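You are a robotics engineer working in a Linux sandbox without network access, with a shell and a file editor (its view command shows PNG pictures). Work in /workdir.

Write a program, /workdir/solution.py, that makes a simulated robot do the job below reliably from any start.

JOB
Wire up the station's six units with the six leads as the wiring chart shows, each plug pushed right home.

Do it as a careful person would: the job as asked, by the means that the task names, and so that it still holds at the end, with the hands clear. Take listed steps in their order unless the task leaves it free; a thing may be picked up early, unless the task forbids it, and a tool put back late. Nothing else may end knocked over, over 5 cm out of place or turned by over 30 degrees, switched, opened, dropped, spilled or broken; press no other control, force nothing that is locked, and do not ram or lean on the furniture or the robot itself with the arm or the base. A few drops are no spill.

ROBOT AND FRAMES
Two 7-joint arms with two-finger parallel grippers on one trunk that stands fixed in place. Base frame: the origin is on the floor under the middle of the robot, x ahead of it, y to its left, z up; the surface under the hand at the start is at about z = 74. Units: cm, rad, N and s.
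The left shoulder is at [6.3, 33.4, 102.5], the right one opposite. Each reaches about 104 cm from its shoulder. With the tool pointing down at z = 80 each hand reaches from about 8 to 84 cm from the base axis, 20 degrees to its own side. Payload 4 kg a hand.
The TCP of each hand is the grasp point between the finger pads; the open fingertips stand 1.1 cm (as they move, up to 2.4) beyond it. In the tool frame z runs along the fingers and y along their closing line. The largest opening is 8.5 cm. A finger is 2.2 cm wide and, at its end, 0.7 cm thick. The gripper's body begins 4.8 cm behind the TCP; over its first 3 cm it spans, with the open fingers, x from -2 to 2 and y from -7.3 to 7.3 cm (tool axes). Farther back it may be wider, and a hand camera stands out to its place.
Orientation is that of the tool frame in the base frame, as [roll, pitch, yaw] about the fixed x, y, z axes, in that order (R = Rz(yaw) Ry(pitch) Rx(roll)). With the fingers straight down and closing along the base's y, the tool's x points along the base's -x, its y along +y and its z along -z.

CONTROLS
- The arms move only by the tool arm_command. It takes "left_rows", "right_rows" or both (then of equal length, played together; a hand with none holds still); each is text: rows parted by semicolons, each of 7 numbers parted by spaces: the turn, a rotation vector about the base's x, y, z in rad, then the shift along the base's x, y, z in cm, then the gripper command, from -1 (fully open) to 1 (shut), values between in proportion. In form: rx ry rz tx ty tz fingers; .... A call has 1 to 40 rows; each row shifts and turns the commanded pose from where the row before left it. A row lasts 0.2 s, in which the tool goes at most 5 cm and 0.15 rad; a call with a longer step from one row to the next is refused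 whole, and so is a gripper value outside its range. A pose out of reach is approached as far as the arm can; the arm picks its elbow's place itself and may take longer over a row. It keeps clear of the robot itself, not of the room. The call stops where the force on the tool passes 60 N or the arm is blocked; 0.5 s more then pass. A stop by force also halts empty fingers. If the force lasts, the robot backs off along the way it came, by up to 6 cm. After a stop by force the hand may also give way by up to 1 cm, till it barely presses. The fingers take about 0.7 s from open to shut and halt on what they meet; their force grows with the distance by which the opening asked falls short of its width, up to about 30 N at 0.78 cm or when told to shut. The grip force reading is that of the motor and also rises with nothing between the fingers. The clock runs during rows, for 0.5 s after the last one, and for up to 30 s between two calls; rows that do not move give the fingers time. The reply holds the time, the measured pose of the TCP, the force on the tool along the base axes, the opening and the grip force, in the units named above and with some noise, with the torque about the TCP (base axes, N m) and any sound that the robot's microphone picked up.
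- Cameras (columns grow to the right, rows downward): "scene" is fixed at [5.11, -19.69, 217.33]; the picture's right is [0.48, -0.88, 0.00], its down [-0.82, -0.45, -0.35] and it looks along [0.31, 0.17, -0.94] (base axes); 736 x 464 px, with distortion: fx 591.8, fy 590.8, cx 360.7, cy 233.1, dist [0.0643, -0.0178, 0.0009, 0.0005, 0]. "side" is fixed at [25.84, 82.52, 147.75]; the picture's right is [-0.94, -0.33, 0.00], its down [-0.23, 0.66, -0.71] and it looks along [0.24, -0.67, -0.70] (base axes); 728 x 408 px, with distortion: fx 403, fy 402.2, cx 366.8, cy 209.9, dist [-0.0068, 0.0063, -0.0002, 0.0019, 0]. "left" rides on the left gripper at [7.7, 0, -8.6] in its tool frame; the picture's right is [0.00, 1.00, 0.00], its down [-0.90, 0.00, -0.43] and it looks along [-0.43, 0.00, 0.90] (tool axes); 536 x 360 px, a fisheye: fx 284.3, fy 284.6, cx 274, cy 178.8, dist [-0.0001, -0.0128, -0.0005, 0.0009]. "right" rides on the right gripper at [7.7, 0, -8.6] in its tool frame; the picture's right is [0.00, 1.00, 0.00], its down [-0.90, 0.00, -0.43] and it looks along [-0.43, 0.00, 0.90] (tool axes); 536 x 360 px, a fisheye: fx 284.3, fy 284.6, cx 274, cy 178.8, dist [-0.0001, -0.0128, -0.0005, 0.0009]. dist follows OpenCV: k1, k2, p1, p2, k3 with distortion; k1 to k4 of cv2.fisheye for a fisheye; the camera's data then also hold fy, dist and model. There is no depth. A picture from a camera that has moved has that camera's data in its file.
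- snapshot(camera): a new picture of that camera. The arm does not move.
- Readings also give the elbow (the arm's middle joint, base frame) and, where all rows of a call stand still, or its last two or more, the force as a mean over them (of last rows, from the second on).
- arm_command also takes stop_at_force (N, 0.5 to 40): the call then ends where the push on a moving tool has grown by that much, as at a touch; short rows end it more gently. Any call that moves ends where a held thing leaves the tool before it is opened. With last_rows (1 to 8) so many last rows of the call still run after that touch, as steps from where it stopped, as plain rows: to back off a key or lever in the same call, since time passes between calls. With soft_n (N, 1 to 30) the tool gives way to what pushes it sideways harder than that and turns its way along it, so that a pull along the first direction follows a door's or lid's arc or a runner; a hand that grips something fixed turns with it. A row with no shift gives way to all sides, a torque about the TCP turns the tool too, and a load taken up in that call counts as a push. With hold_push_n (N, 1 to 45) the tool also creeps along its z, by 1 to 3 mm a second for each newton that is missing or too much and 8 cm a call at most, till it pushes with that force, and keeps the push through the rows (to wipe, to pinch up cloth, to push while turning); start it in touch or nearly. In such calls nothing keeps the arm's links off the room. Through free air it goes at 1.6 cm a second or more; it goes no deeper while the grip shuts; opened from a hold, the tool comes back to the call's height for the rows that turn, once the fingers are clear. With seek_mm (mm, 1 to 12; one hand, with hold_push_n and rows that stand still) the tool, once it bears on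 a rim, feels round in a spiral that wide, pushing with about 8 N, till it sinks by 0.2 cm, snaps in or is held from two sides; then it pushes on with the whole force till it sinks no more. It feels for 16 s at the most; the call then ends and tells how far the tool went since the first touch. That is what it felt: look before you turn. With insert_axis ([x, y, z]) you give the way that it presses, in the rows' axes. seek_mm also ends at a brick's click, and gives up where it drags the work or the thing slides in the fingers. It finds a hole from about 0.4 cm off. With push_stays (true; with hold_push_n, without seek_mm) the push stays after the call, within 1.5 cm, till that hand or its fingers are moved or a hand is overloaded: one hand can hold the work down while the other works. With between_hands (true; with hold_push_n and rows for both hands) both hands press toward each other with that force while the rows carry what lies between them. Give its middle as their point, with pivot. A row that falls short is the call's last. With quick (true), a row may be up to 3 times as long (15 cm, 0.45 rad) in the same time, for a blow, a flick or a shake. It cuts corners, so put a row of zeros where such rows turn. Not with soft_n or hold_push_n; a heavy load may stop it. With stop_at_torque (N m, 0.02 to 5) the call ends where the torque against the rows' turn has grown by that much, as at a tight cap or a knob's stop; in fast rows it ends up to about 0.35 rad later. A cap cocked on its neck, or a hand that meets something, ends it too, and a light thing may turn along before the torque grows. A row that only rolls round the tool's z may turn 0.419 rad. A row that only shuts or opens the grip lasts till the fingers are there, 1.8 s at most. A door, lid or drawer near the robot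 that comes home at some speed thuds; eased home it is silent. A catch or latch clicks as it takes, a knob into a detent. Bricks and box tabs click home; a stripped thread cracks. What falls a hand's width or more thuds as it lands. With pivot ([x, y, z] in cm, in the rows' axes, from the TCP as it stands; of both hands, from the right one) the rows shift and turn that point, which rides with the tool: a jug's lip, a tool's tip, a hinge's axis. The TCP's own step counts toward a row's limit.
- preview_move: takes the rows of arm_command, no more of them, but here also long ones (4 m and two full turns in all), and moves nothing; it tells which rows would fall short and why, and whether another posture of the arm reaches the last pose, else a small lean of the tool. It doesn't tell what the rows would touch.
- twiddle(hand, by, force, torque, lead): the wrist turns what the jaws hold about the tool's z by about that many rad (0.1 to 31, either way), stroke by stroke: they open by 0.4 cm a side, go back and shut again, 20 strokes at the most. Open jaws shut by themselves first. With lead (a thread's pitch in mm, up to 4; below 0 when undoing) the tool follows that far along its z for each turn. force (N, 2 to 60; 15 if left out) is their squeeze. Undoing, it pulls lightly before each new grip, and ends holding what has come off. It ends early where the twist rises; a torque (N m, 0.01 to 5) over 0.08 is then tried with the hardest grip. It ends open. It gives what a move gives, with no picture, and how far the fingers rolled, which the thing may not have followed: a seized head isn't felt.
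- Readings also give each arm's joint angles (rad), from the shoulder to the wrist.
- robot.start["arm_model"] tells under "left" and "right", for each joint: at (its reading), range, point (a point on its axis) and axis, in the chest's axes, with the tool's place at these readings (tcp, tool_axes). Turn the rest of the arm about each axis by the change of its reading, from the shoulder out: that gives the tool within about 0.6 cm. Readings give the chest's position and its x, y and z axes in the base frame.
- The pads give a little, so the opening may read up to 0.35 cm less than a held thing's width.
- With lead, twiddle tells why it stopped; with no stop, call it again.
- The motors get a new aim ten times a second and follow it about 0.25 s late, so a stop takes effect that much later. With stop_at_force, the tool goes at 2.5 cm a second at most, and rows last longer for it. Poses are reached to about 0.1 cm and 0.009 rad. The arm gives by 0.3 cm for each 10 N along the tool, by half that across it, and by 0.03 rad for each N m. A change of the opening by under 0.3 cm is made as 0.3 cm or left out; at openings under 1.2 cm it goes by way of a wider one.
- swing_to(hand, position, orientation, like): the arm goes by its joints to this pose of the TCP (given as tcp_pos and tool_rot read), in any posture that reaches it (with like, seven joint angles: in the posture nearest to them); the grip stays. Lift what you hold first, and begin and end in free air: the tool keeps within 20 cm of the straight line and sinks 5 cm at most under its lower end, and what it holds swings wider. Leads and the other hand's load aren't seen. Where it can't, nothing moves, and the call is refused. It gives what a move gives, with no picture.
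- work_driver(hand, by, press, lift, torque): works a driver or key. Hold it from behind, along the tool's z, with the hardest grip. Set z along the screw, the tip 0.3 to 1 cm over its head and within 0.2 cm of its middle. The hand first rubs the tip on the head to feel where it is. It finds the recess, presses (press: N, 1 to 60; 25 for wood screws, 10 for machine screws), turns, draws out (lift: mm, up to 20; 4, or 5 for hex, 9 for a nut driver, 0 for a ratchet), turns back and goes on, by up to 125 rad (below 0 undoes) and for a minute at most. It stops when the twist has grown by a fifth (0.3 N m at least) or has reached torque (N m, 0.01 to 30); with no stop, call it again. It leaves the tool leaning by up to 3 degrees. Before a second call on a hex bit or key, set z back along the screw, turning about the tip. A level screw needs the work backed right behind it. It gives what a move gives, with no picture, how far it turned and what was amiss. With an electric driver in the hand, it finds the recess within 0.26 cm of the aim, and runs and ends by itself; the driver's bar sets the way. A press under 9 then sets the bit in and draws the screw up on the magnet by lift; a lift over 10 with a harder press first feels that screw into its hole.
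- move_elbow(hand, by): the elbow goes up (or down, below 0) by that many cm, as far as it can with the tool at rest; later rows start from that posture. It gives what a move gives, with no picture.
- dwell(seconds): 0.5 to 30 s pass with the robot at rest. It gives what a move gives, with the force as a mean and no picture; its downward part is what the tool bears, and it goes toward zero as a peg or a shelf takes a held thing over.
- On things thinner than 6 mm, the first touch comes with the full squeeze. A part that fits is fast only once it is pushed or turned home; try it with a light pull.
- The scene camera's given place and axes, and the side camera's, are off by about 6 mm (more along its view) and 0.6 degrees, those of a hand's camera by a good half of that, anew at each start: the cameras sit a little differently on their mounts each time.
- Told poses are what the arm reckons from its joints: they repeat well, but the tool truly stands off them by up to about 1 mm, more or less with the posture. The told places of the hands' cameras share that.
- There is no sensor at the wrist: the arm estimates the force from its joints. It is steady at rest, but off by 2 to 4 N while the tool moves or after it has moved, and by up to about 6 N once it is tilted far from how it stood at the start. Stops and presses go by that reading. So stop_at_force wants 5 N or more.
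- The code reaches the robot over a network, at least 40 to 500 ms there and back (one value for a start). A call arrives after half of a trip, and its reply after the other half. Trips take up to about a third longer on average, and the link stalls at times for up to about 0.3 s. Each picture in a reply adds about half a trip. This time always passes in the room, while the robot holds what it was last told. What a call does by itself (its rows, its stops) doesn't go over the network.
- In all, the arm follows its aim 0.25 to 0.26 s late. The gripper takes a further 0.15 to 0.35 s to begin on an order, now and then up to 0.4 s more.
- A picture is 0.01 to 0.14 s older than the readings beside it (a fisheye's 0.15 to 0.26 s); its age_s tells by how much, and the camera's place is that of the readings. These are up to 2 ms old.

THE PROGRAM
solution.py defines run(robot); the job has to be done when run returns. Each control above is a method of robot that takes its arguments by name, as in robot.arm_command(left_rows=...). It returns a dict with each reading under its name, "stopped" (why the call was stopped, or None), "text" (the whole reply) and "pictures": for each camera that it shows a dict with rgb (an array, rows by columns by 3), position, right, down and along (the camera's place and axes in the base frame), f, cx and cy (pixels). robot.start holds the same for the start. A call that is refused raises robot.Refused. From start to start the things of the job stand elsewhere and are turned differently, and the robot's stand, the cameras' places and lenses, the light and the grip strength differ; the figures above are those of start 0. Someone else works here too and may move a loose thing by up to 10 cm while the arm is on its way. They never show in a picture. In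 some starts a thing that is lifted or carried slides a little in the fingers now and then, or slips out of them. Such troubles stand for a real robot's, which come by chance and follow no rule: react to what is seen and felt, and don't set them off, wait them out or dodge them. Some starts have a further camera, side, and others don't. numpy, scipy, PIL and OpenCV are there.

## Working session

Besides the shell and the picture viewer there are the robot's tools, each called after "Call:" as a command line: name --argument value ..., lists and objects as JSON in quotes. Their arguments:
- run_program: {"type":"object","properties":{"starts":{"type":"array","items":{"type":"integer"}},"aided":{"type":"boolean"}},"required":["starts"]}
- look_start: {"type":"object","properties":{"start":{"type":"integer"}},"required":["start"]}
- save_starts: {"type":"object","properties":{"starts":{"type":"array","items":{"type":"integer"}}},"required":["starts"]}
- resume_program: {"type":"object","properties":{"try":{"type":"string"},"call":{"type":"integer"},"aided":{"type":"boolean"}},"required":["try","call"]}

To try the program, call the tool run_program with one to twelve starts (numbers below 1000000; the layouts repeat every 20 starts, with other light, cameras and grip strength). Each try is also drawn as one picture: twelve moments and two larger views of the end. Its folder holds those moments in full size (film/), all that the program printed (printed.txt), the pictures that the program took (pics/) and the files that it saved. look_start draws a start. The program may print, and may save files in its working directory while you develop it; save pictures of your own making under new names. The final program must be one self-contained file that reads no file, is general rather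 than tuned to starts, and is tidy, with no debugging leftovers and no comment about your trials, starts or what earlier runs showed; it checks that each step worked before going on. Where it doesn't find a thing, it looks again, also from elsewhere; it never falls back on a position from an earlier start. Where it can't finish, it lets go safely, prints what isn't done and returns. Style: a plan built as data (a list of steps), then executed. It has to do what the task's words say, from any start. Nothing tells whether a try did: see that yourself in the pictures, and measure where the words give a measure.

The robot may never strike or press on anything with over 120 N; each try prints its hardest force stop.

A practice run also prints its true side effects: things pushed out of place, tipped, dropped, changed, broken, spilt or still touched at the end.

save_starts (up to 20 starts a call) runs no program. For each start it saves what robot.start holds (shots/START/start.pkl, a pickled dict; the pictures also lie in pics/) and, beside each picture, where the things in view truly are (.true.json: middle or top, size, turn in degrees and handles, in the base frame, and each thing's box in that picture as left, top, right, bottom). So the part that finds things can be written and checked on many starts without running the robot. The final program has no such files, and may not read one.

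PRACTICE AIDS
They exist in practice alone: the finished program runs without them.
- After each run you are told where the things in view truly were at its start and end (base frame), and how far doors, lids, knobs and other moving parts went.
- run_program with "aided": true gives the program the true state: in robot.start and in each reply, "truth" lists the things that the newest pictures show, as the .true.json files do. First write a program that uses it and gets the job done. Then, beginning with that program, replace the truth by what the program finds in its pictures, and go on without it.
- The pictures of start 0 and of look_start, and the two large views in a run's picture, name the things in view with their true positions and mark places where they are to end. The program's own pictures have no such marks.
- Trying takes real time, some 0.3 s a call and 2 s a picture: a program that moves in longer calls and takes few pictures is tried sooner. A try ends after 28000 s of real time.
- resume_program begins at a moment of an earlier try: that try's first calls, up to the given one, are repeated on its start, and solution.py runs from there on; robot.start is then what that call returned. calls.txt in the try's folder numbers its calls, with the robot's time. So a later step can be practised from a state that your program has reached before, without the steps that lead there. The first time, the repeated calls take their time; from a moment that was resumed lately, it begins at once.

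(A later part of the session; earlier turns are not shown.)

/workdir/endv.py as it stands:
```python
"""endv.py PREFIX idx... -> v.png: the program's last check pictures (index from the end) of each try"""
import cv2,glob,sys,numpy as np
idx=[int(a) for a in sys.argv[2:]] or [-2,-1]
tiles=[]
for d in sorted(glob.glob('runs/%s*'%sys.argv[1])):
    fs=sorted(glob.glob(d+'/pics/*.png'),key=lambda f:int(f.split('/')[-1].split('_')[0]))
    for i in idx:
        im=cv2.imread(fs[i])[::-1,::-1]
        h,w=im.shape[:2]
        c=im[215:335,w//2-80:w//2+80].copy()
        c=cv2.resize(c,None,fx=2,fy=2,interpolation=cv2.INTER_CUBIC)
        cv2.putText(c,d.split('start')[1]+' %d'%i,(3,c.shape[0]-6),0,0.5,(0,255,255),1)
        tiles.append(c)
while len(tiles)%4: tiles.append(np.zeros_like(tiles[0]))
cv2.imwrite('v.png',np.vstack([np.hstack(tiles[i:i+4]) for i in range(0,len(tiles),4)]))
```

Call:
run_program --starts '[210,211,212,213,214,215,216,217,218,219]'

```text
start 210: the program ran to its end; ended at 766 s after 477 calls; force stops 0; side effects: none; picture: runs/034_start210/film.png
truly, at the start (base frame, cm): yellow lead middle [57.9, 19.7, 74.5]; yellow plug middle [62.4, 35.0, 74.7], turned -10.0 degrees; yellow plug middle [57.1, 3.0, 74.7], turned 170.0 degrees; white lead middle [55.4, 10.7, 74.3]; white plug middle [58.8, 26.6, 74.7], turned -11.0 degrees; white plug middle [52.4, -5.3, 74.7], turned 169.0 degrees; red lead middle [36.1, 9.0, 74.2]; red plug middle [37.2, 24.9, 74.6], turned -3.0 degrees; red plug middle [35.3, -7.0, 74.6], turned 177.0 degrees; green lead middle [57.5, -40.4, 74.2]; green plug middle [57.3, -24.5, 74.5], turned 1.0 degrees; green plug middle [57.7, -56.4, 74.5], turned -179.0 degrees; orange lead middle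 [41.8, -35.7, 74.4]; orange plug middle [41.0, -19.9, 74.6], turned -2.0 degrees; orange plug middle [40.2, -51.8, 74.6], turned 178.0 degrees; black lead middle [43.6, -28.7, 74.2]
truly, at the end (base frame, cm): yellow lead middle [52.0, 23.3, 76.7]; yellow plug middle [60.5, 26.5, 78.0], turned -90.0 degrees; yellow plug middle [60.5, 16.5, 78.0], turned -90.0 degrees; white lead middle [52.1, 4.6, 76.6]; white plug middle [60.6, 8.5, 78.0], turned -90.0 degrees; white plug middle [60.5, -0.7, 78.0], turned -90.0 degrees; red lead middle [52.0, -11.4, 76.7]; red plug middle [60.3, -5.0, 78.0], turned -90.0 degrees; red plug middle [60.3, -18.7, 78.0], turned -90.0 degrees; green lead middle [53.7, -20.9, 77.0]; green plug middle [60.2, -9.3, 78.0], turned -90.0 degrees; green plug middle [60.2, -32.5, 78.0], turned -91.0 degrees; orange lead middle [52.0, -31.1, 76.9]; orange plug middle [60.3, -23.3, 78.0], turned -90.0 degrees; orange plug middle [60.3, -36.5, 78.0], turned -90.0 degrees; black lead middle [51.7, -47.0, 76.6]
Setback with the yellow lead: the lead slipped out of the fingers.
Setback with the orange lead: the lead slipped out of the fingers.
All twelve plugs are in.

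start 211: the program ran to its end; ended at 852 s after 446 calls; force stops 0; side effects: none; picture: runs/034_start211/film.png
truly, at the start (base frame, cm): yellow lead middle [63.2, 9.2, 74.3]; yellow plug middle [63.5, 25.5, 74.7], turned -1.0 degrees; yellow plug middle [62.9, -7.0, 74.7], turned 179.0 degrees; white lead middle [61.3, -2.4, 74.3]; white plug middle [66.7, 12.9, 74.7], turned -18.0 degrees; white plug middle [56.7, -18.0, 74.7], turned 162.0 degrees; red lead middle [47.3, 10.2, 74.2]; red plug middle [49.3, 26.0, 74.6], turned -7.0 degrees; red plug middle [45.5, -5.8, 74.6], turned 173.0 degrees; green lead middle [64.8, -31.0, 74.2]; green plug middle [65.0, -15.1, 74.5], turned -1.0 degrees; green plug middle [64.4, -47.0, 74.5], turned 179.0 degrees; orange lead middle [52.4, -40.9, 74.2]; orange plug middle [57.5, -25.7, 74.6], turned -19.0 degrees; orange plug middle [47.3, -56.0, 74.6], turned 162.0 degrees; black lead middle [53.3, -34.9, 74.4]
truly, at the end (base frame, cm): yellow lead middle [61.9, 17.8, 76.7]; yellow plug middle [70.5, 21.5, 78.0], turned -90.0 degrees; yellow plug middle [70.5, 11.5, 78.1], turned -90.0 degrees; white lead middle [62.0, -0.3, 76.9]; white plug middle [70.5, 3.5, 78.0], turned -90.0 degrees; white plug middle [70.5, -5.7, 78.0], turned -90.0 degrees; red lead middle [62.0, -16.4, 76.5]; red plug middle [70.3, -10.0, 77.9], turned -90.0 degrees; red plug middle [70.3, -23.7, 78.0], turned -90.0 degrees; green lead middle [63.8, -25.8, 77.0]; green plug middle [70.2, -14.3, 78.0], turned -89.0 degrees; green plug middle [70.3, -37.5, 78.0], turned -90.0 degrees; orange lead middle [62.6, -36.9, 76.6]; orange plug middle [70.3, -28.3, 78.0], turned -90.0 degrees; orange plug middle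 [70.3, -41.5, 78.0], turned -90.0 degrees; black lead middle [62.9, -47.3, 76.5]
Setback with the black lead: the plug slipped out of the fingers.
All twelve plugs are in.

start 212: the program ran to its end; ended at 796 s after 462 calls; force stops 0; side effects: none; picture: runs/034_start212/film.png
truly, at the start (base frame, cm): yellow lead middle [61.5, 2.7, 74.3]; yellow plug middle [63.3, 18.8, 74.7], turned -7.0 degrees; yellow plug middle [59.5, -13.4, 74.7], turned 171.0 degrees; white lead middle [56.6, -4.5, 74.3]; white plug middle [59.5, 11.3, 74.7], turned -12.0 degrees; white plug middle [54.2, -20.5, 74.7], turned 170.0 degrees; red lead middle [46.1, 6.0, 74.2]; red plug middle [46.3, 21.9, 74.6], turned 0.0 degrees; red plug middle [46.2, -10.1, 74.6], turned 180.0 degrees; green lead middle [60.4, -33.4, 74.2]; green plug middle [63.5, -17.7, 74.5], turned -7.0 degrees; green plug middle [59.6, -49.3, 74.5], turned 173.0 degrees; orange lead middle [63.1, -42.8, 74.2]; orange plug middle [62.3, -26.9, 74.6], turned 3.0 degrees; orange plug middle [64.0, -58.8, 74.6], turned -177.0 degrees; black lead middle [42.5, -33.8, 74.2]
truly, at the end (base frame, cm): yellow lead middle [56.9, 17.9, 76.6]; yellow plug middle [65.5, 21.5, 78.1], turned -90.0 degrees; yellow plug middle [65.5, 11.5, 78.0], turned -90.0 degrees; white lead middle [57.0, -0.4, 76.7]; white plug middle [65.5, 3.5, 78.0], turned -90.0 degrees; white plug middle [65.5, -5.7, 78.1], turned -90.0 degrees; red lead middle [57.0, -16.4, 76.5]; red plug middle [65.3, -10.0, 78.0], turned -90.0 degrees; red plug middle [65.3, -23.7, 78.0], turned -90.0 degrees; green lead middle [58.6, -25.9, 77.0]; green plug middle [65.2, -14.3, 78.0], turned -90.0 degrees; green plug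 middle [65.2, -37.4, 78.0], turned -91.0 degrees; orange lead middle [57.1, -36.2, 76.7]; orange plug middle [65.3, -28.3, 78.0], turned -90.0 degrees; orange plug middle [65.3, -41.5, 78.0], turned -90.0 degrees; black lead middle [56.7, -52.0, 76.6]
All twelve plugs are in.

start 213: the program ran to its end; ended at 758 s after 376 calls; force stops 0; side effects: none; picture: runs/034_start213/film.png
truly, at the start (base frame, cm): yellow lead middle [66.6, 31.7, 74.3]; yellow plug middle [70.9, 47.4, 74.7], turned -15.0 degrees; yellow plug middle [62.3, 16.1, 74.7], turned 165.0 degrees; white lead middle [57.6, 17.0, 74.3]; white plug middle [55.9, 33.1, 74.7], turned 6.0 degrees; white plug middle [59.6, 0.8, 74.7], turned -174.0 degrees; red lead middle [49.1, 32.4, 74.2]; red plug middle [51.5, 48.1, 74.6], turned -8.0 degrees; red plug middle [47.0, 16.4, 74.6], turned 172.0 degrees; green lead middle [63.0, -18.2, 74.2]; green plug middle [65.7, -2.5, 74.5], turned -10.0 degrees; green plug middle [60.2, -34.0, 74.5], turned 170.0 degrees; orange lead middle [60.1, -25.1, 74.7]; orange plug middle [58.2, -9.2, 74.6], turned 7.0 degrees; orange plug middle [62.0, -40.9, 74.6], turned -174.0 degrees; black lead middle [47.5, -16.3, 74.2]
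truly, at the end (base frame, cm): yellow lead middle [62.0, 32.9, 76.5]; yellow plug middle [70.5, 36.5, 78.0], turned -90.0 degrees; yellow plug middle [70.6, 26.5, 78.0], turned -90.0 degrees; white lead middle [62.0, 14.6, 76.6]; white plug middle [70.5, 18.5, 78.0], turned -90.0 degrees; white plug middle [70.5, 9.3, 78.0], turned -90.0 degrees; red lead middle [62.0, -1.5, 76.6]; red plug middle [70.3, 5.0, 78.0], turned -90.0 degrees; red plug middle [70.3, -8.7, 78.0], turned -90.0 degrees; green lead middle [63.7, -10.9, 77.1]; green plug middle [70.2, 0.7, 78.1], turned -89.0 degrees; green plug middle [70.2, -22.5, 78.1], turned -90.0 degrees; orange lead middle [62.1, -21.3, 77.2]; orange plug middle [70.3, -13.3, 78.0], turned -90.0 degrees; orange plug middle [70.3, -26.5, 78.0], turned -90.0 degrees; black lead middle [61.7, -37.0, 76.6]
All twelve plugs are in.

start 214: the program ran to its end; ended at 720 s after 389 calls; force stops 0; side effects: none; picture: runs/034_start214/film.png
truly, at the start (base frame, cm): yellow lead middle [45.2, 25.8, 74.3]; yellow plug middle [46.1, 42.0, 74.7], turned -3.0 degrees; yellow plug middle [44.3, 9.6, 74.7], turned 177.0 degrees; white lead middle [38.1, 22.5, 74.3]; white plug middle [37.3, 38.7, 74.7], turned 3.0 degrees; white plug middle [39.2, 6.3, 74.7], turned -177.0 degrees; red lead middle [31.9, 25.0, 74.2]; red plug middle [32.6, 40.9, 74.6], turned -2.0 degrees; red plug middle [31.6, 8.9, 74.6], turned 178.0 degrees; green lead middle [50.7, -20.9, 74.2]; green plug middle [49.5, -5.1, 74.5], turned 4.0 degrees; green plug middle [51.9, -36.9, 74.5], turned -176.0 degrees; orange lead middle [40.2, -18.1, 74.2]; orange plug middle [43.5, -2.5, 74.6], turned -12.0 degrees; orange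 plug middle [37.0, -33.8, 74.6], turned 168.0 degrees; black lead middle [34.7, -29.7, 74.2]
truly, at the end (base frame, cm): yellow lead middle [46.9, 32.8, 76.6]; yellow plug middle [55.5, 36.5, 78.0], turned -90.0 degrees; yellow plug middle [55.5, 26.5, 78.0], turned -90.0 degrees; white lead middle [47.0, 14.7, 76.6]; white plug middle [55.5, 18.5, 78.0], turned -90.0 degrees; white plug middle [55.5, 9.3, 78.0], turned -90.0 degrees; red lead middle [47.0, -1.4, 76.6]; red plug middle [55.3, 5.0, 78.0], turned -90.0 degrees; red plug middle [55.3, -8.7, 78.0], turned -90.0 degrees; green lead middle [48.8, -10.8, 77.0]; green plug middle [55.2, 0.7, 78.0], turned -89.0 degrees; green plug middle [55.3, -22.5, 78.0], turned -90.0 degrees; orange lead middle [47.1, -21.2, 76.5]; orange plug middle [55.3, -13.3, 78.0], turned -90.0 degrees; orange plug middle [55.2, -26.5, 77.9], turned -91.0 degrees; black lead middle [46.7, -37.0, 76.6]
Setback with the black lead: the lead slipped out of the fingers.
All twelve plugs are in.

start 215: the program ran to its end; ended at 807 s after 439 calls; force stops 0; side effects: none; picture: runs/034_start215/film.png
truly, at the start (base frame, cm): yellow lead middle [64.6, 16.1, 74.3]; yellow plug middle [65.9, 32.3, 74.7], turned -4.0 degrees; yellow plug middle [63.2, -0.1, 74.7], turned 175.0 degrees; white lead middle [52.6, 18.7, 74.3]; white plug middle [52.9, 34.9, 74.7], turned -1.0 degrees; white plug middle [52.6, 2.5, 74.7], turned 179.0 degrees; red lead middle [44.1, 26.9, 74.2]; red plug middle [45.1, 42.7, 74.6], turned -3.0 degrees; red plug middle [43.4, 10.8, 74.6], turned 177.0 degrees; green lead middle [53.9, -21.0, 74.2]; green plug middle [53.7, -5.1, 74.5], turned 0.0 degrees; green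 plug middle [53.9, -37.0, 74.5], turned -180.0 degrees; orange lead middle [49.2, -27.2, 74.2]; orange plug middle [49.1, -11.2, 74.6], turned 1.0 degrees; orange plug middle [49.3, -43.2, 74.6], turned -179.0 degrees; black lead middle [43.1, -20.1, 74.2]
truly, at the end (base frame, cm): yellow lead middle [56.9, 32.7, 76.4]; yellow plug middle [65.5, 36.5, 78.0], turned -90.0 degrees; yellow plug middle [65.5, 26.5, 78.0], turned -90.0 degrees; white lead middle [57.0, 14.6, 76.8]; white plug middle [65.5, 18.5, 78.1], turned -90.0 degrees; white plug middle [65.5, 9.3, 78.0], turned -90.0 degrees; red lead middle [57.0, -1.4, 76.9]; red plug middle [65.3, 5.0, 78.0], turned -90.0 degrees; red plug middle [65.3, -8.7, 78.0], turned -90.0 degrees; green lead middle [58.8, -10.8, 77.0]; green plug middle [65.2, 0.7, 78.0], turned -89.0 degrees; green plug middle [65.3, -22.5, 78.0], turned -90.0 degrees; orange lead middle [57.1, -21.3, 76.9]; orange plug middle [65.3, -13.3, 78.0], turned -89.0 degrees; orange plug middle [65.3, -26.5, 78.1], turned -90.0 degrees; black lead middle [56.7, -37.0, 76.7]
All twelve plugs are in.

start 216: the program ran to its end; ended at 661 s after 372 calls; force stops 0; side effects: none; picture: runs/034_start216/film.png
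truly, at the start (base frame, cm): yellow lead middle [51.0, 18.7, 74.3]; yellow plug middle [48.2, 34.7, 74.7], turned 10.0 degrees; yellow plug middle [53.8, 2.7, 74.7], turned -170.0 degrees; white lead middle [46.7, 9.6, 74.3]; white plug middle [41.8, 25.0, 74.7], turned 18.0 degrees; white plug middle [52.0, -5.8, 74.7], turned -162.0 degrees; red lead middle [38.4, 20.9, 74.2]; red plug middle [39.8, 36.7, 74.6], turned -4.0 degrees; red plug middle [37.4, 4.9, 74.6], turned 176.0 degrees; green lead middle [55.6, -30.8, 74.2]; green plug middle [53.5, -15.0, 74.5], turned 7.0 degrees; green plug middle [57.6, -46.6, 74.5], turned -173.0 degrees; orange lead middle [50.7, -26.6, 74.2]; orange plug middle [47.8, -10.9, 74.6], turned 11.0 degrees; orange plug middle [53.7, -42.3, 74.6], turned -169.0 degrees; black lead middle [42.6, -35.9, 74.2]
truly, at the end (base frame, cm): yellow lead middle [51.9, 27.8, 76.6]; yellow plug middle [60.5, 31.5, 78.0], turned -90.0 degrees; yellow plug middle [60.5, 21.5, 78.1], turned -90.0 degrees; white lead middle [52.0, 9.6, 76.8]; white plug middle [60.5, 13.5, 78.0], turned -90.0 degrees; white plug middle [60.5, 4.3, 78.0], turned -90.0 degrees; red lead middle [52.0, -6.4, 76.8]; red plug middle [60.3, 0.0, 78.0], turned -90.0 degrees; red plug middle [60.3, -13.7, 78.0], turned -90.0 degrees; green lead middle [53.8, -15.8, 77.0]; green plug middle [60.2, -4.3, 78.0], turned -89.0 degrees; green plug middle [60.2, -27.5, 78.1], turned -91.0 degrees; orange lead middle [52.1, -26.2, 76.9]; orange plug middle [60.3, -18.3, 78.0], turned -90.0 degrees; orange plug middle [60.3, -31.5, 78.0], turned -90.0 degrees; black lead middle [51.7, -42.0, 76.7]
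All twelve plugs are in.

start 217: the program ran to its end; ended at 825 s after 459 calls; force stops 0; side effects: none; picture: runs/034_start217/film.png
truly, at the start (base frame, cm): yellow lead middle [54.2, 23.1, 74.4]; yellow plug middle [58.9, 38.8, 74.8], turned -16.0 degrees; yellow plug middle [49.6, 7.6, 74.7], turned 164.0 degrees; white lead middle [57.1, 31.2, 74.3]; white plug middle [54.6, 47.2, 74.7], turned 10.0 degrees; white plug middle [60.0, 15.2, 74.7], turned -171.0 degrees; red lead middle [39.4, 25.5, 74.2]; red plug middle [40.6, 41.4, 74.6], turned -4.0 degrees; red plug middle [38.6, 9.5, 74.6], turned 176.0 degrees; green lead middle [57.5, -28.5, 74.2]; green plug middle [57.2, -12.6, 74.5], turned 1.0 degrees; green plug middle [57.6, -44.5, 74.5], turned -179.0 degrees; orange lead middle [38.5, -15.9, 74.4]; orange plug middle [35.7, -0.2, 74.6], turned 11.0 degrees; orange plug middle [41.5, -31.5, 74.6], turned -171.0 degrees; black lead middle [37.0, -27.2, 74.2]
truly, at the end (base frame, cm): yellow lead middle [51.8, 27.4, 76.4]; yellow plug middle [60.5, 31.5, 78.0], turned -90.0 degrees; yellow plug middle [60.5, 21.5, 78.0], turned -90.0 degrees; white lead middle [52.3, 9.7, 76.3]; white plug middle [60.5, 13.5, 78.0], turned -90.0 degrees; white plug middle [60.5, 4.3, 78.0], turned -90.0 degrees; red lead middle [52.0, -6.4, 76.6]; red plug middle [60.3, 0.0, 78.0], turned -91.0 degrees; red plug middle [60.3, -13.7, 78.0], turned -90.0 degrees; green lead middle [53.8, -15.8, 77.0]; green plug middle [60.2, -4.3, 78.0], turned -90.0 degrees; green plug middle [60.2, -27.5, 78.0], turned -90.0 degrees; orange lead middle [52.1, -26.4, 76.8]; orange plug middle [60.3, -18.3, 78.0], turned -90.0 degrees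; orange plug middle [60.3, -31.5, 78.0], turned -90.0 degrees; black lead middle [51.7, -42.0, 76.5]
All twelve plugs are in.

start 218: the program ran to its end; ended at 953 s after 520 calls; force stops 0; side effects: none; picture: runs/034_start218/film.png
truly, at the start (base frame, cm): yellow lead middle [57.0, 15.0, 74.3]; yellow plug middle [59.0, 31.2, 74.7], turned -7.0 degrees; yellow plug middle [55.1, -1.1, 74.7], turned 173.0 degrees; white lead middle [60.7, 32.8, 74.3]; white plug middle [59.6, 49.0, 74.7], turned 5.0 degrees; white plug middle [62.2, 16.6, 74.7], turned -175.0 degrees; red lead middle [40.9, 12.8, 74.2]; red plug middle [41.8, 28.6, 74.6], turned -2.0 degrees; red plug middle [40.5, -3.3, 74.6], turned 178.0 degrees; green lead middle [59.2, -10.5, 74.2]; green plug middle [62.5, 5.0, 74.5], turned -12.0 degrees; green plug middle [55.8, -26.2, 74.5], turned 168.0 degrees; orange lead middle [58.1, -28.3, 74.2]; orange plug middle [62.7, -13.0, 74.6], turned -17.0 degrees; orange plug middle [53.5, -43.6, 74.6], turned 163.0 degrees; black lead middle [45.2, -27.0, 74.2]
truly, at the end (base frame, cm): yellow lead middle [57.2, 29.0, 77.4]; yellow plug middle [65.6, 36.5, 78.0], turned -90.0 degrees; yellow plug middle [65.4, 26.4, 78.0], turned -89.0 degrees; white lead middle [57.8, 16.5, 76.6]; white plug middle [65.5, 18.5, 78.0], turned -91.0 degrees; white plug middle [65.5, 9.3, 78.0], turned -90.0 degrees; red lead middle [57.0, -1.4, 76.7]; red plug middle [65.3, 5.0, 78.0], turned -90.0 degrees; red plug middle [65.3, -8.7, 78.0], turned -90.0 degrees; green lead middle [58.8, -10.9, 77.0]; green plug middle [65.2, 0.7, 78.0], turned -90.0 degrees; green plug middle [65.2, -22.5, 78.0], turned -91.0 degrees;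 orange lead middle [57.1, -21.2, 76.4]; orange plug middle [65.3, -13.3, 78.0], turned -90.0 degrees; orange plug middle [65.2, -26.5, 77.8], turned -90.0 degrees; black lead middle [56.7, -37.0, 76.6]
Setback with the white lead: the lead caught on something.
A plug was heard to come out.
All twelve plugs are in.

start 219: the program ran to its end; ended at 881 s after 455 calls; force stops 0; side effects: none; picture: runs/034_start219/film.png
truly, at the start (base frame, cm): yellow lead middle [67.7, 24.8, 74.3]; yellow plug middle [73.5, 40.0, 74.7], turned -21.0 degrees; yellow plug middle [62.0, 9.7, 74.7], turned 159.0 degrees; white lead middle [53.7, 8.6, 74.3]; white plug middle [53.5, 24.8, 74.7], turned 1.0 degrees; white plug middle [54.1, -7.7, 74.7], turned -179.0 degrees; red lead middle [46.2, 20.2, 74.2]; red plug middle [48.0, 35.9, 74.6], turned -6.0 degrees; red plug middle [44.7, 4.2, 74.6], turned 174.0 degrees; green lead middle [64.9, -21.1, 74.2]; green plug middle [68.4, -5.6, 74.5], turned -13.0 degrees; green plug middle [61.3, -36.7, 74.5], turned 167.0 degrees; orange lead middle [51.8, -29.1, 74.2]; orange plug middle [49.3, -13.3, 74.6], turned 9.0 degrees; orange plug middle [54.3, -44.8, 74.6], turned -170.0 degrees; black lead middle [52.1, -23.0, 74.5]
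truly, at the end (base frame, cm): yellow lead middle [61.9, 27.9, 76.7]; yellow plug middle [70.5, 31.5, 78.0], turned -90.0 degrees; yellow plug middle [70.5, 21.5, 78.0], turned -90.0 degrees; white lead middle [62.0, 9.6, 76.8]; white plug middle [70.5, 13.5, 78.0], turned -90.0 degrees; white plug middle [70.5, 4.3, 78.1], turned -90.0 degrees; red lead middle [62.0, -6.4, 76.7]; red plug middle [70.3, 0.0, 78.0], turned -90.0 degrees; red plug middle [70.3, -13.7, 78.0], turned -90.0 degrees; green lead middle [63.8, -15.9, 77.0]; green plug middle [70.2, -4.3, 78.0], turned -89.0 degrees; green plug middle [70.3, -27.5, 78.0], turned -90.0 degrees; orange lead middle [62.1, -26.1, 76.6]; orange plug middle [70.3, -18.3, 78.0], turned -90.0 degrees; orange plug middle [70.3, -31.5, 78.0], turned -90.0 degrees; black lead middle [62.4, -38.5, 77.0]
Setback with the black lead: the lead caught on something.
All twelve plugs are in.
```

```bash
cd /workdir; python3 endv.py 034 -2 -1; cp v.png v1.png; python3 endv.py 034_start218 -12 -11 -10 -9 -8 -7 -6 -5 -4 -3 -2 -1; cp v.png v2.png
```

```text
(no output)
```

View /workdir/v1.png

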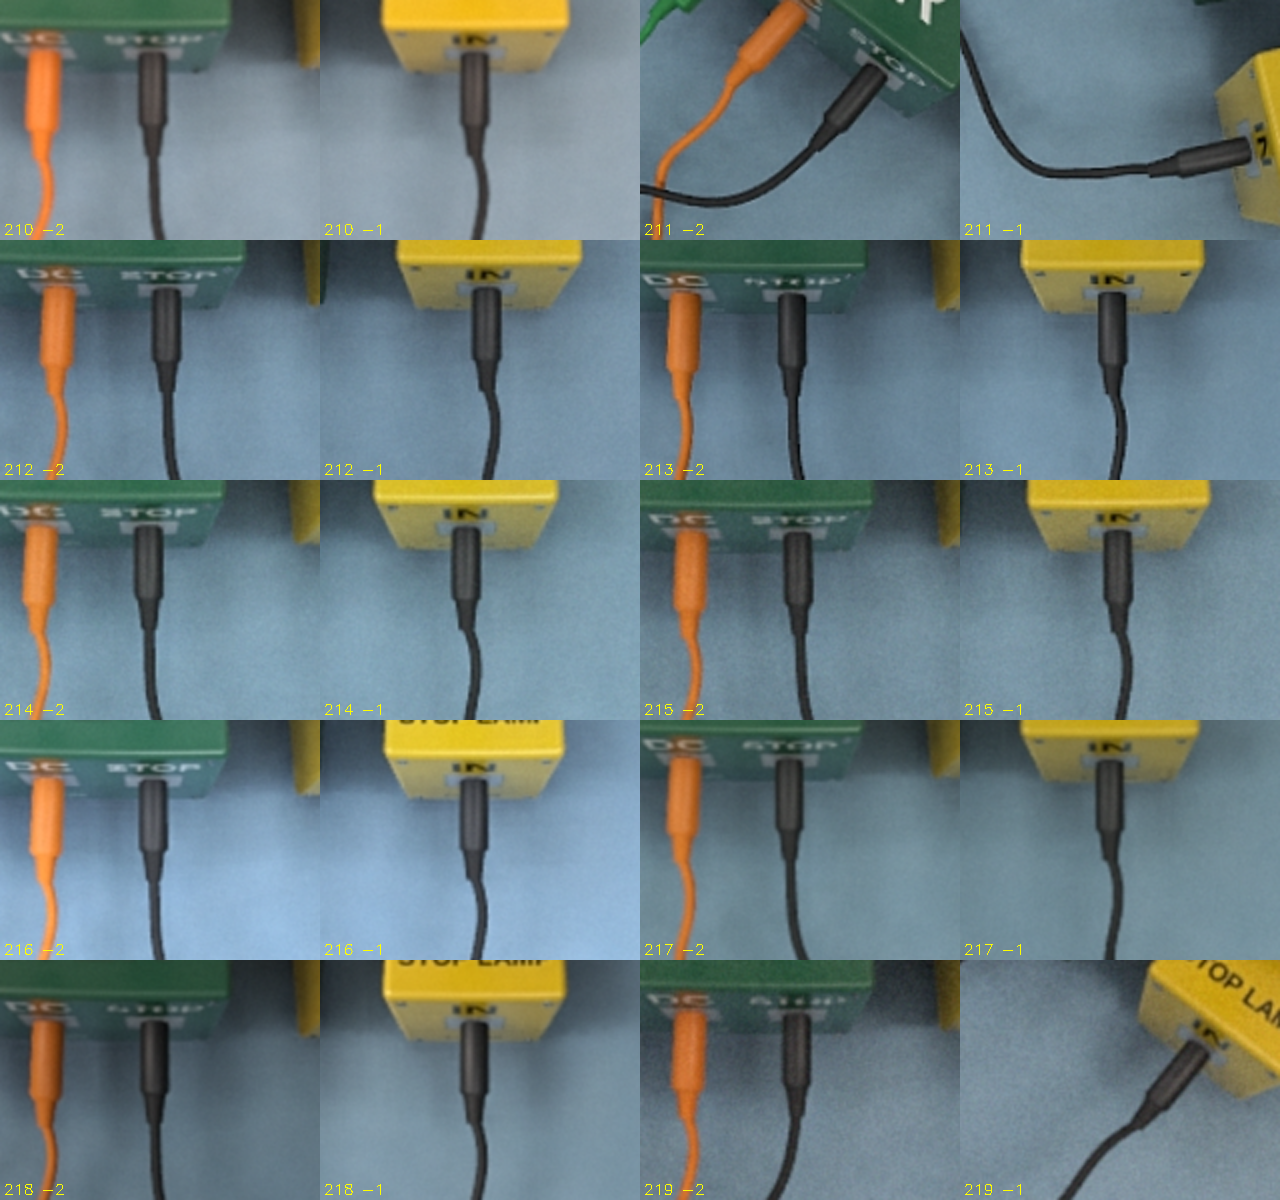

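View /workdir/v2.png

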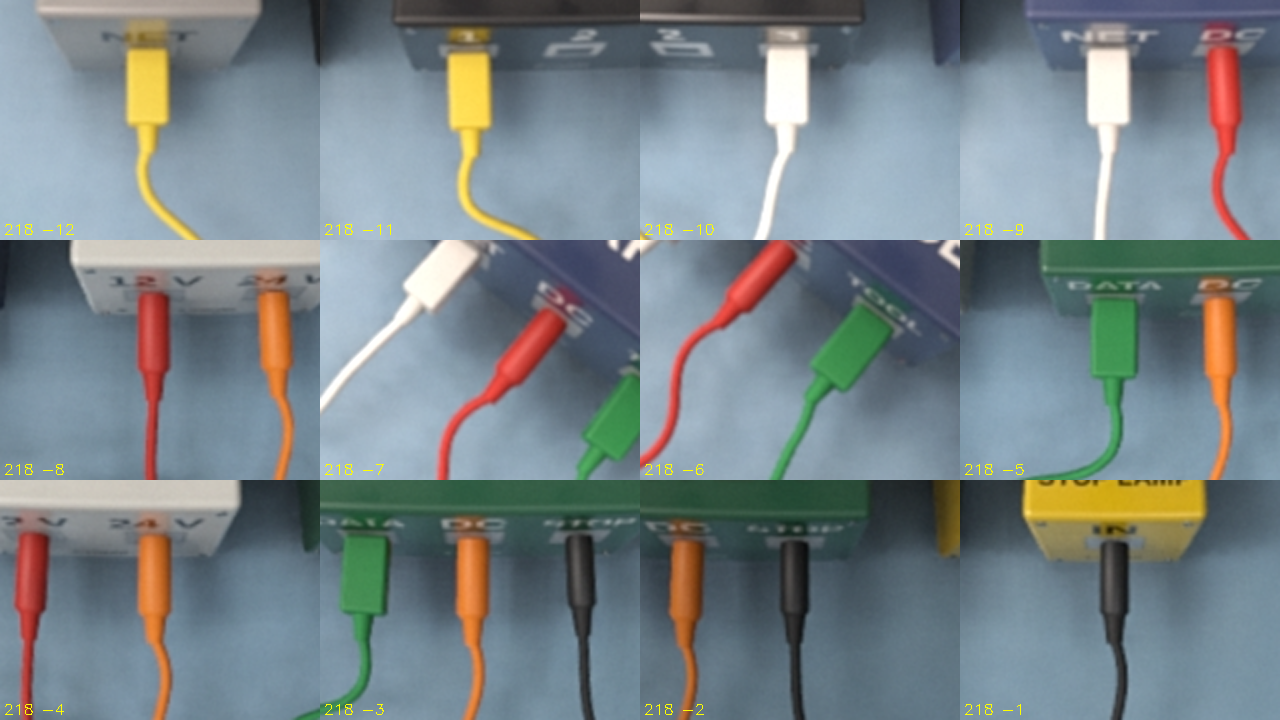

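```bash
cd /workdir && ls runs/034_start218/pics/*.png | sed 's/.*\///; s/.png//' | sort -n | tr '\n' ' '; echo; grep -n "snapshot" runs/034_start218/calls.txt | cut -d: -f2 | awk '{printf "%s@%s ",$1,$2}'; echo; cat runs/034_start218/pics/$(ls runs/034_start218/pics | grep json | head -1) | head -c 600; echo; grep -l "pop" runs/*/trace.txt
```

```text
000_left 000_right 000_scene 000_side 006_left 007_right 024_left 025_right 027_left 028_right 031_left 032_right 034_left 035_right 038_left 039_right 041_left 042_right 045_left 047_left 070_left 071_right 074_left 075_right 077_left 080_left 100_left 102_left 103_right 106_left 108_left 129_left 131_left 132_right 135_left 136_right 138_left 139_right 141_left 143_left 163_left 165_left 166_right 168_left 171_left 191_left 192_right 194_left 196_left 215_left 217_left 219_left 221_left 223_left 225_left 228_left 230_left 231_right 233_left 234_right 236_right 238_right 258_left 259_right 261_left 262_right 264_right 266_right 284_right 286_left 287_right 289_left 291_left 311_left 313_left 314_right 316_left 317_right 319_left 320_right 322_right 324_right 344_right 346_left 347_right 349_right 351_right 373_right 386_right 388_left 389_right 391_left 392_right 395_left 396_right 398_right 400_right 418_right 420_left 421_right 423_right 425_right 443_right 445_left 446_right 448_left 449_right 451_left 452_right 454_right 456_right 473_right 475_left 476_right 478_left 480_left 498_left 500_left 502_left 504_left 507_right 509_left 511_left 513_right 515_right 517_right 519_right 521_right 523_left 524_right 526_left 528_left 547_left 549_left 551_left 553_left 555_left 557_right 559_left 561_left 563_right 565_right 567_right 570_right 572_right 
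4@28.6 5@29.1 17@57.8 18@58.2 20@60.5 21@60.9 23@63.2 24@63.6 26@67.0 27@67.3 29@69.7 30@70.1 32@73.8 33@74.3 35@77.7 37@80.0 55@114.9 56@115.4 58@117.1 59@117.6 61@120.8 63@123.6 79@158.2 81@162.0 82@162.5 84@165.7 86@167.9 104@205.5 106@208.7 107@209.2 109@211.0 110@211.5 112@213.2 113@213.6 115@217.1 117@219.2 134@254.6 136@257.8 137@258.3 139@261.8 141@263.8 159@298.5 160@299.0 162@302.0 164@304.1 181@339.9 183@341.7 185@343.7 187@345.4 189@348.0 191@351.4 193@353.5 195@356.7 196@357.2 198@359.1 199@359.5 201@362.8 203@365.0 221@403.8 222@404.3 224@405.9 225@406.4 227@410.5 229@413.3 245@451.7 247@454.7 248@455.2 250@458.6 252@461.5 270@500.2 272@503.4 273@503.9 275@506.0 276@506.4 278@508.1 279@508.6 281@512.1 283@514.2 301@553.7 303@556.9 304@557.5 306@560.9 308@563.6 328@621.8 341@642.0 343@645.8 344@646.2 346@648.1 347@648.6 349@650.2 350@650.7 352@654.0 354@656.8 371@693.8 373@696.9 374@697.4 376@701.3 378@703.4 395@741.5 397@745.3 398@745.8 400@747.6 401@748.1 403@749.8 404@750.2 406@753.6 408@755.6 424@794.3 426@797.5 427@798.0 429@801.8 431@803.9 448@842.8 450@845.5 452@847.3 454@849.4 456@854.4 458@859.4 460@861.3 462@865.5 464@867.6 466@870.0 468@871.9 470@873.9 472@877.1 473@877.6 475@880.9 477@882.9 495@916.5 497@918.2 499@920.2 501@922.1 503@924.3 505@929.3 507@934.3 509@936.2 511@941.2 513@943.3 515@946.3 517@948.1 519@950.2 
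{"position": [41.22, 23.58, 114.94], "right": [-0.0021, 1.0, -0.0008], "down": [0.9024, 0.0022, 0.431], "along": [0.431, 0.0001, -0.9024], "f": 284.3, "cx": 274.0, "cy": 178.8, "fy": 284.6, "dist": [-0.0001, -0.0128, -0.0005, 0.0009], "model": "fisheye", "age_s": 0.227}
runs/007_start0/trace.txt
runs/007_start12/trace.txt
runs/007_start13/trace.txt
runs/020_start15/trace.txt
runs/025_start67/trace.txt
```

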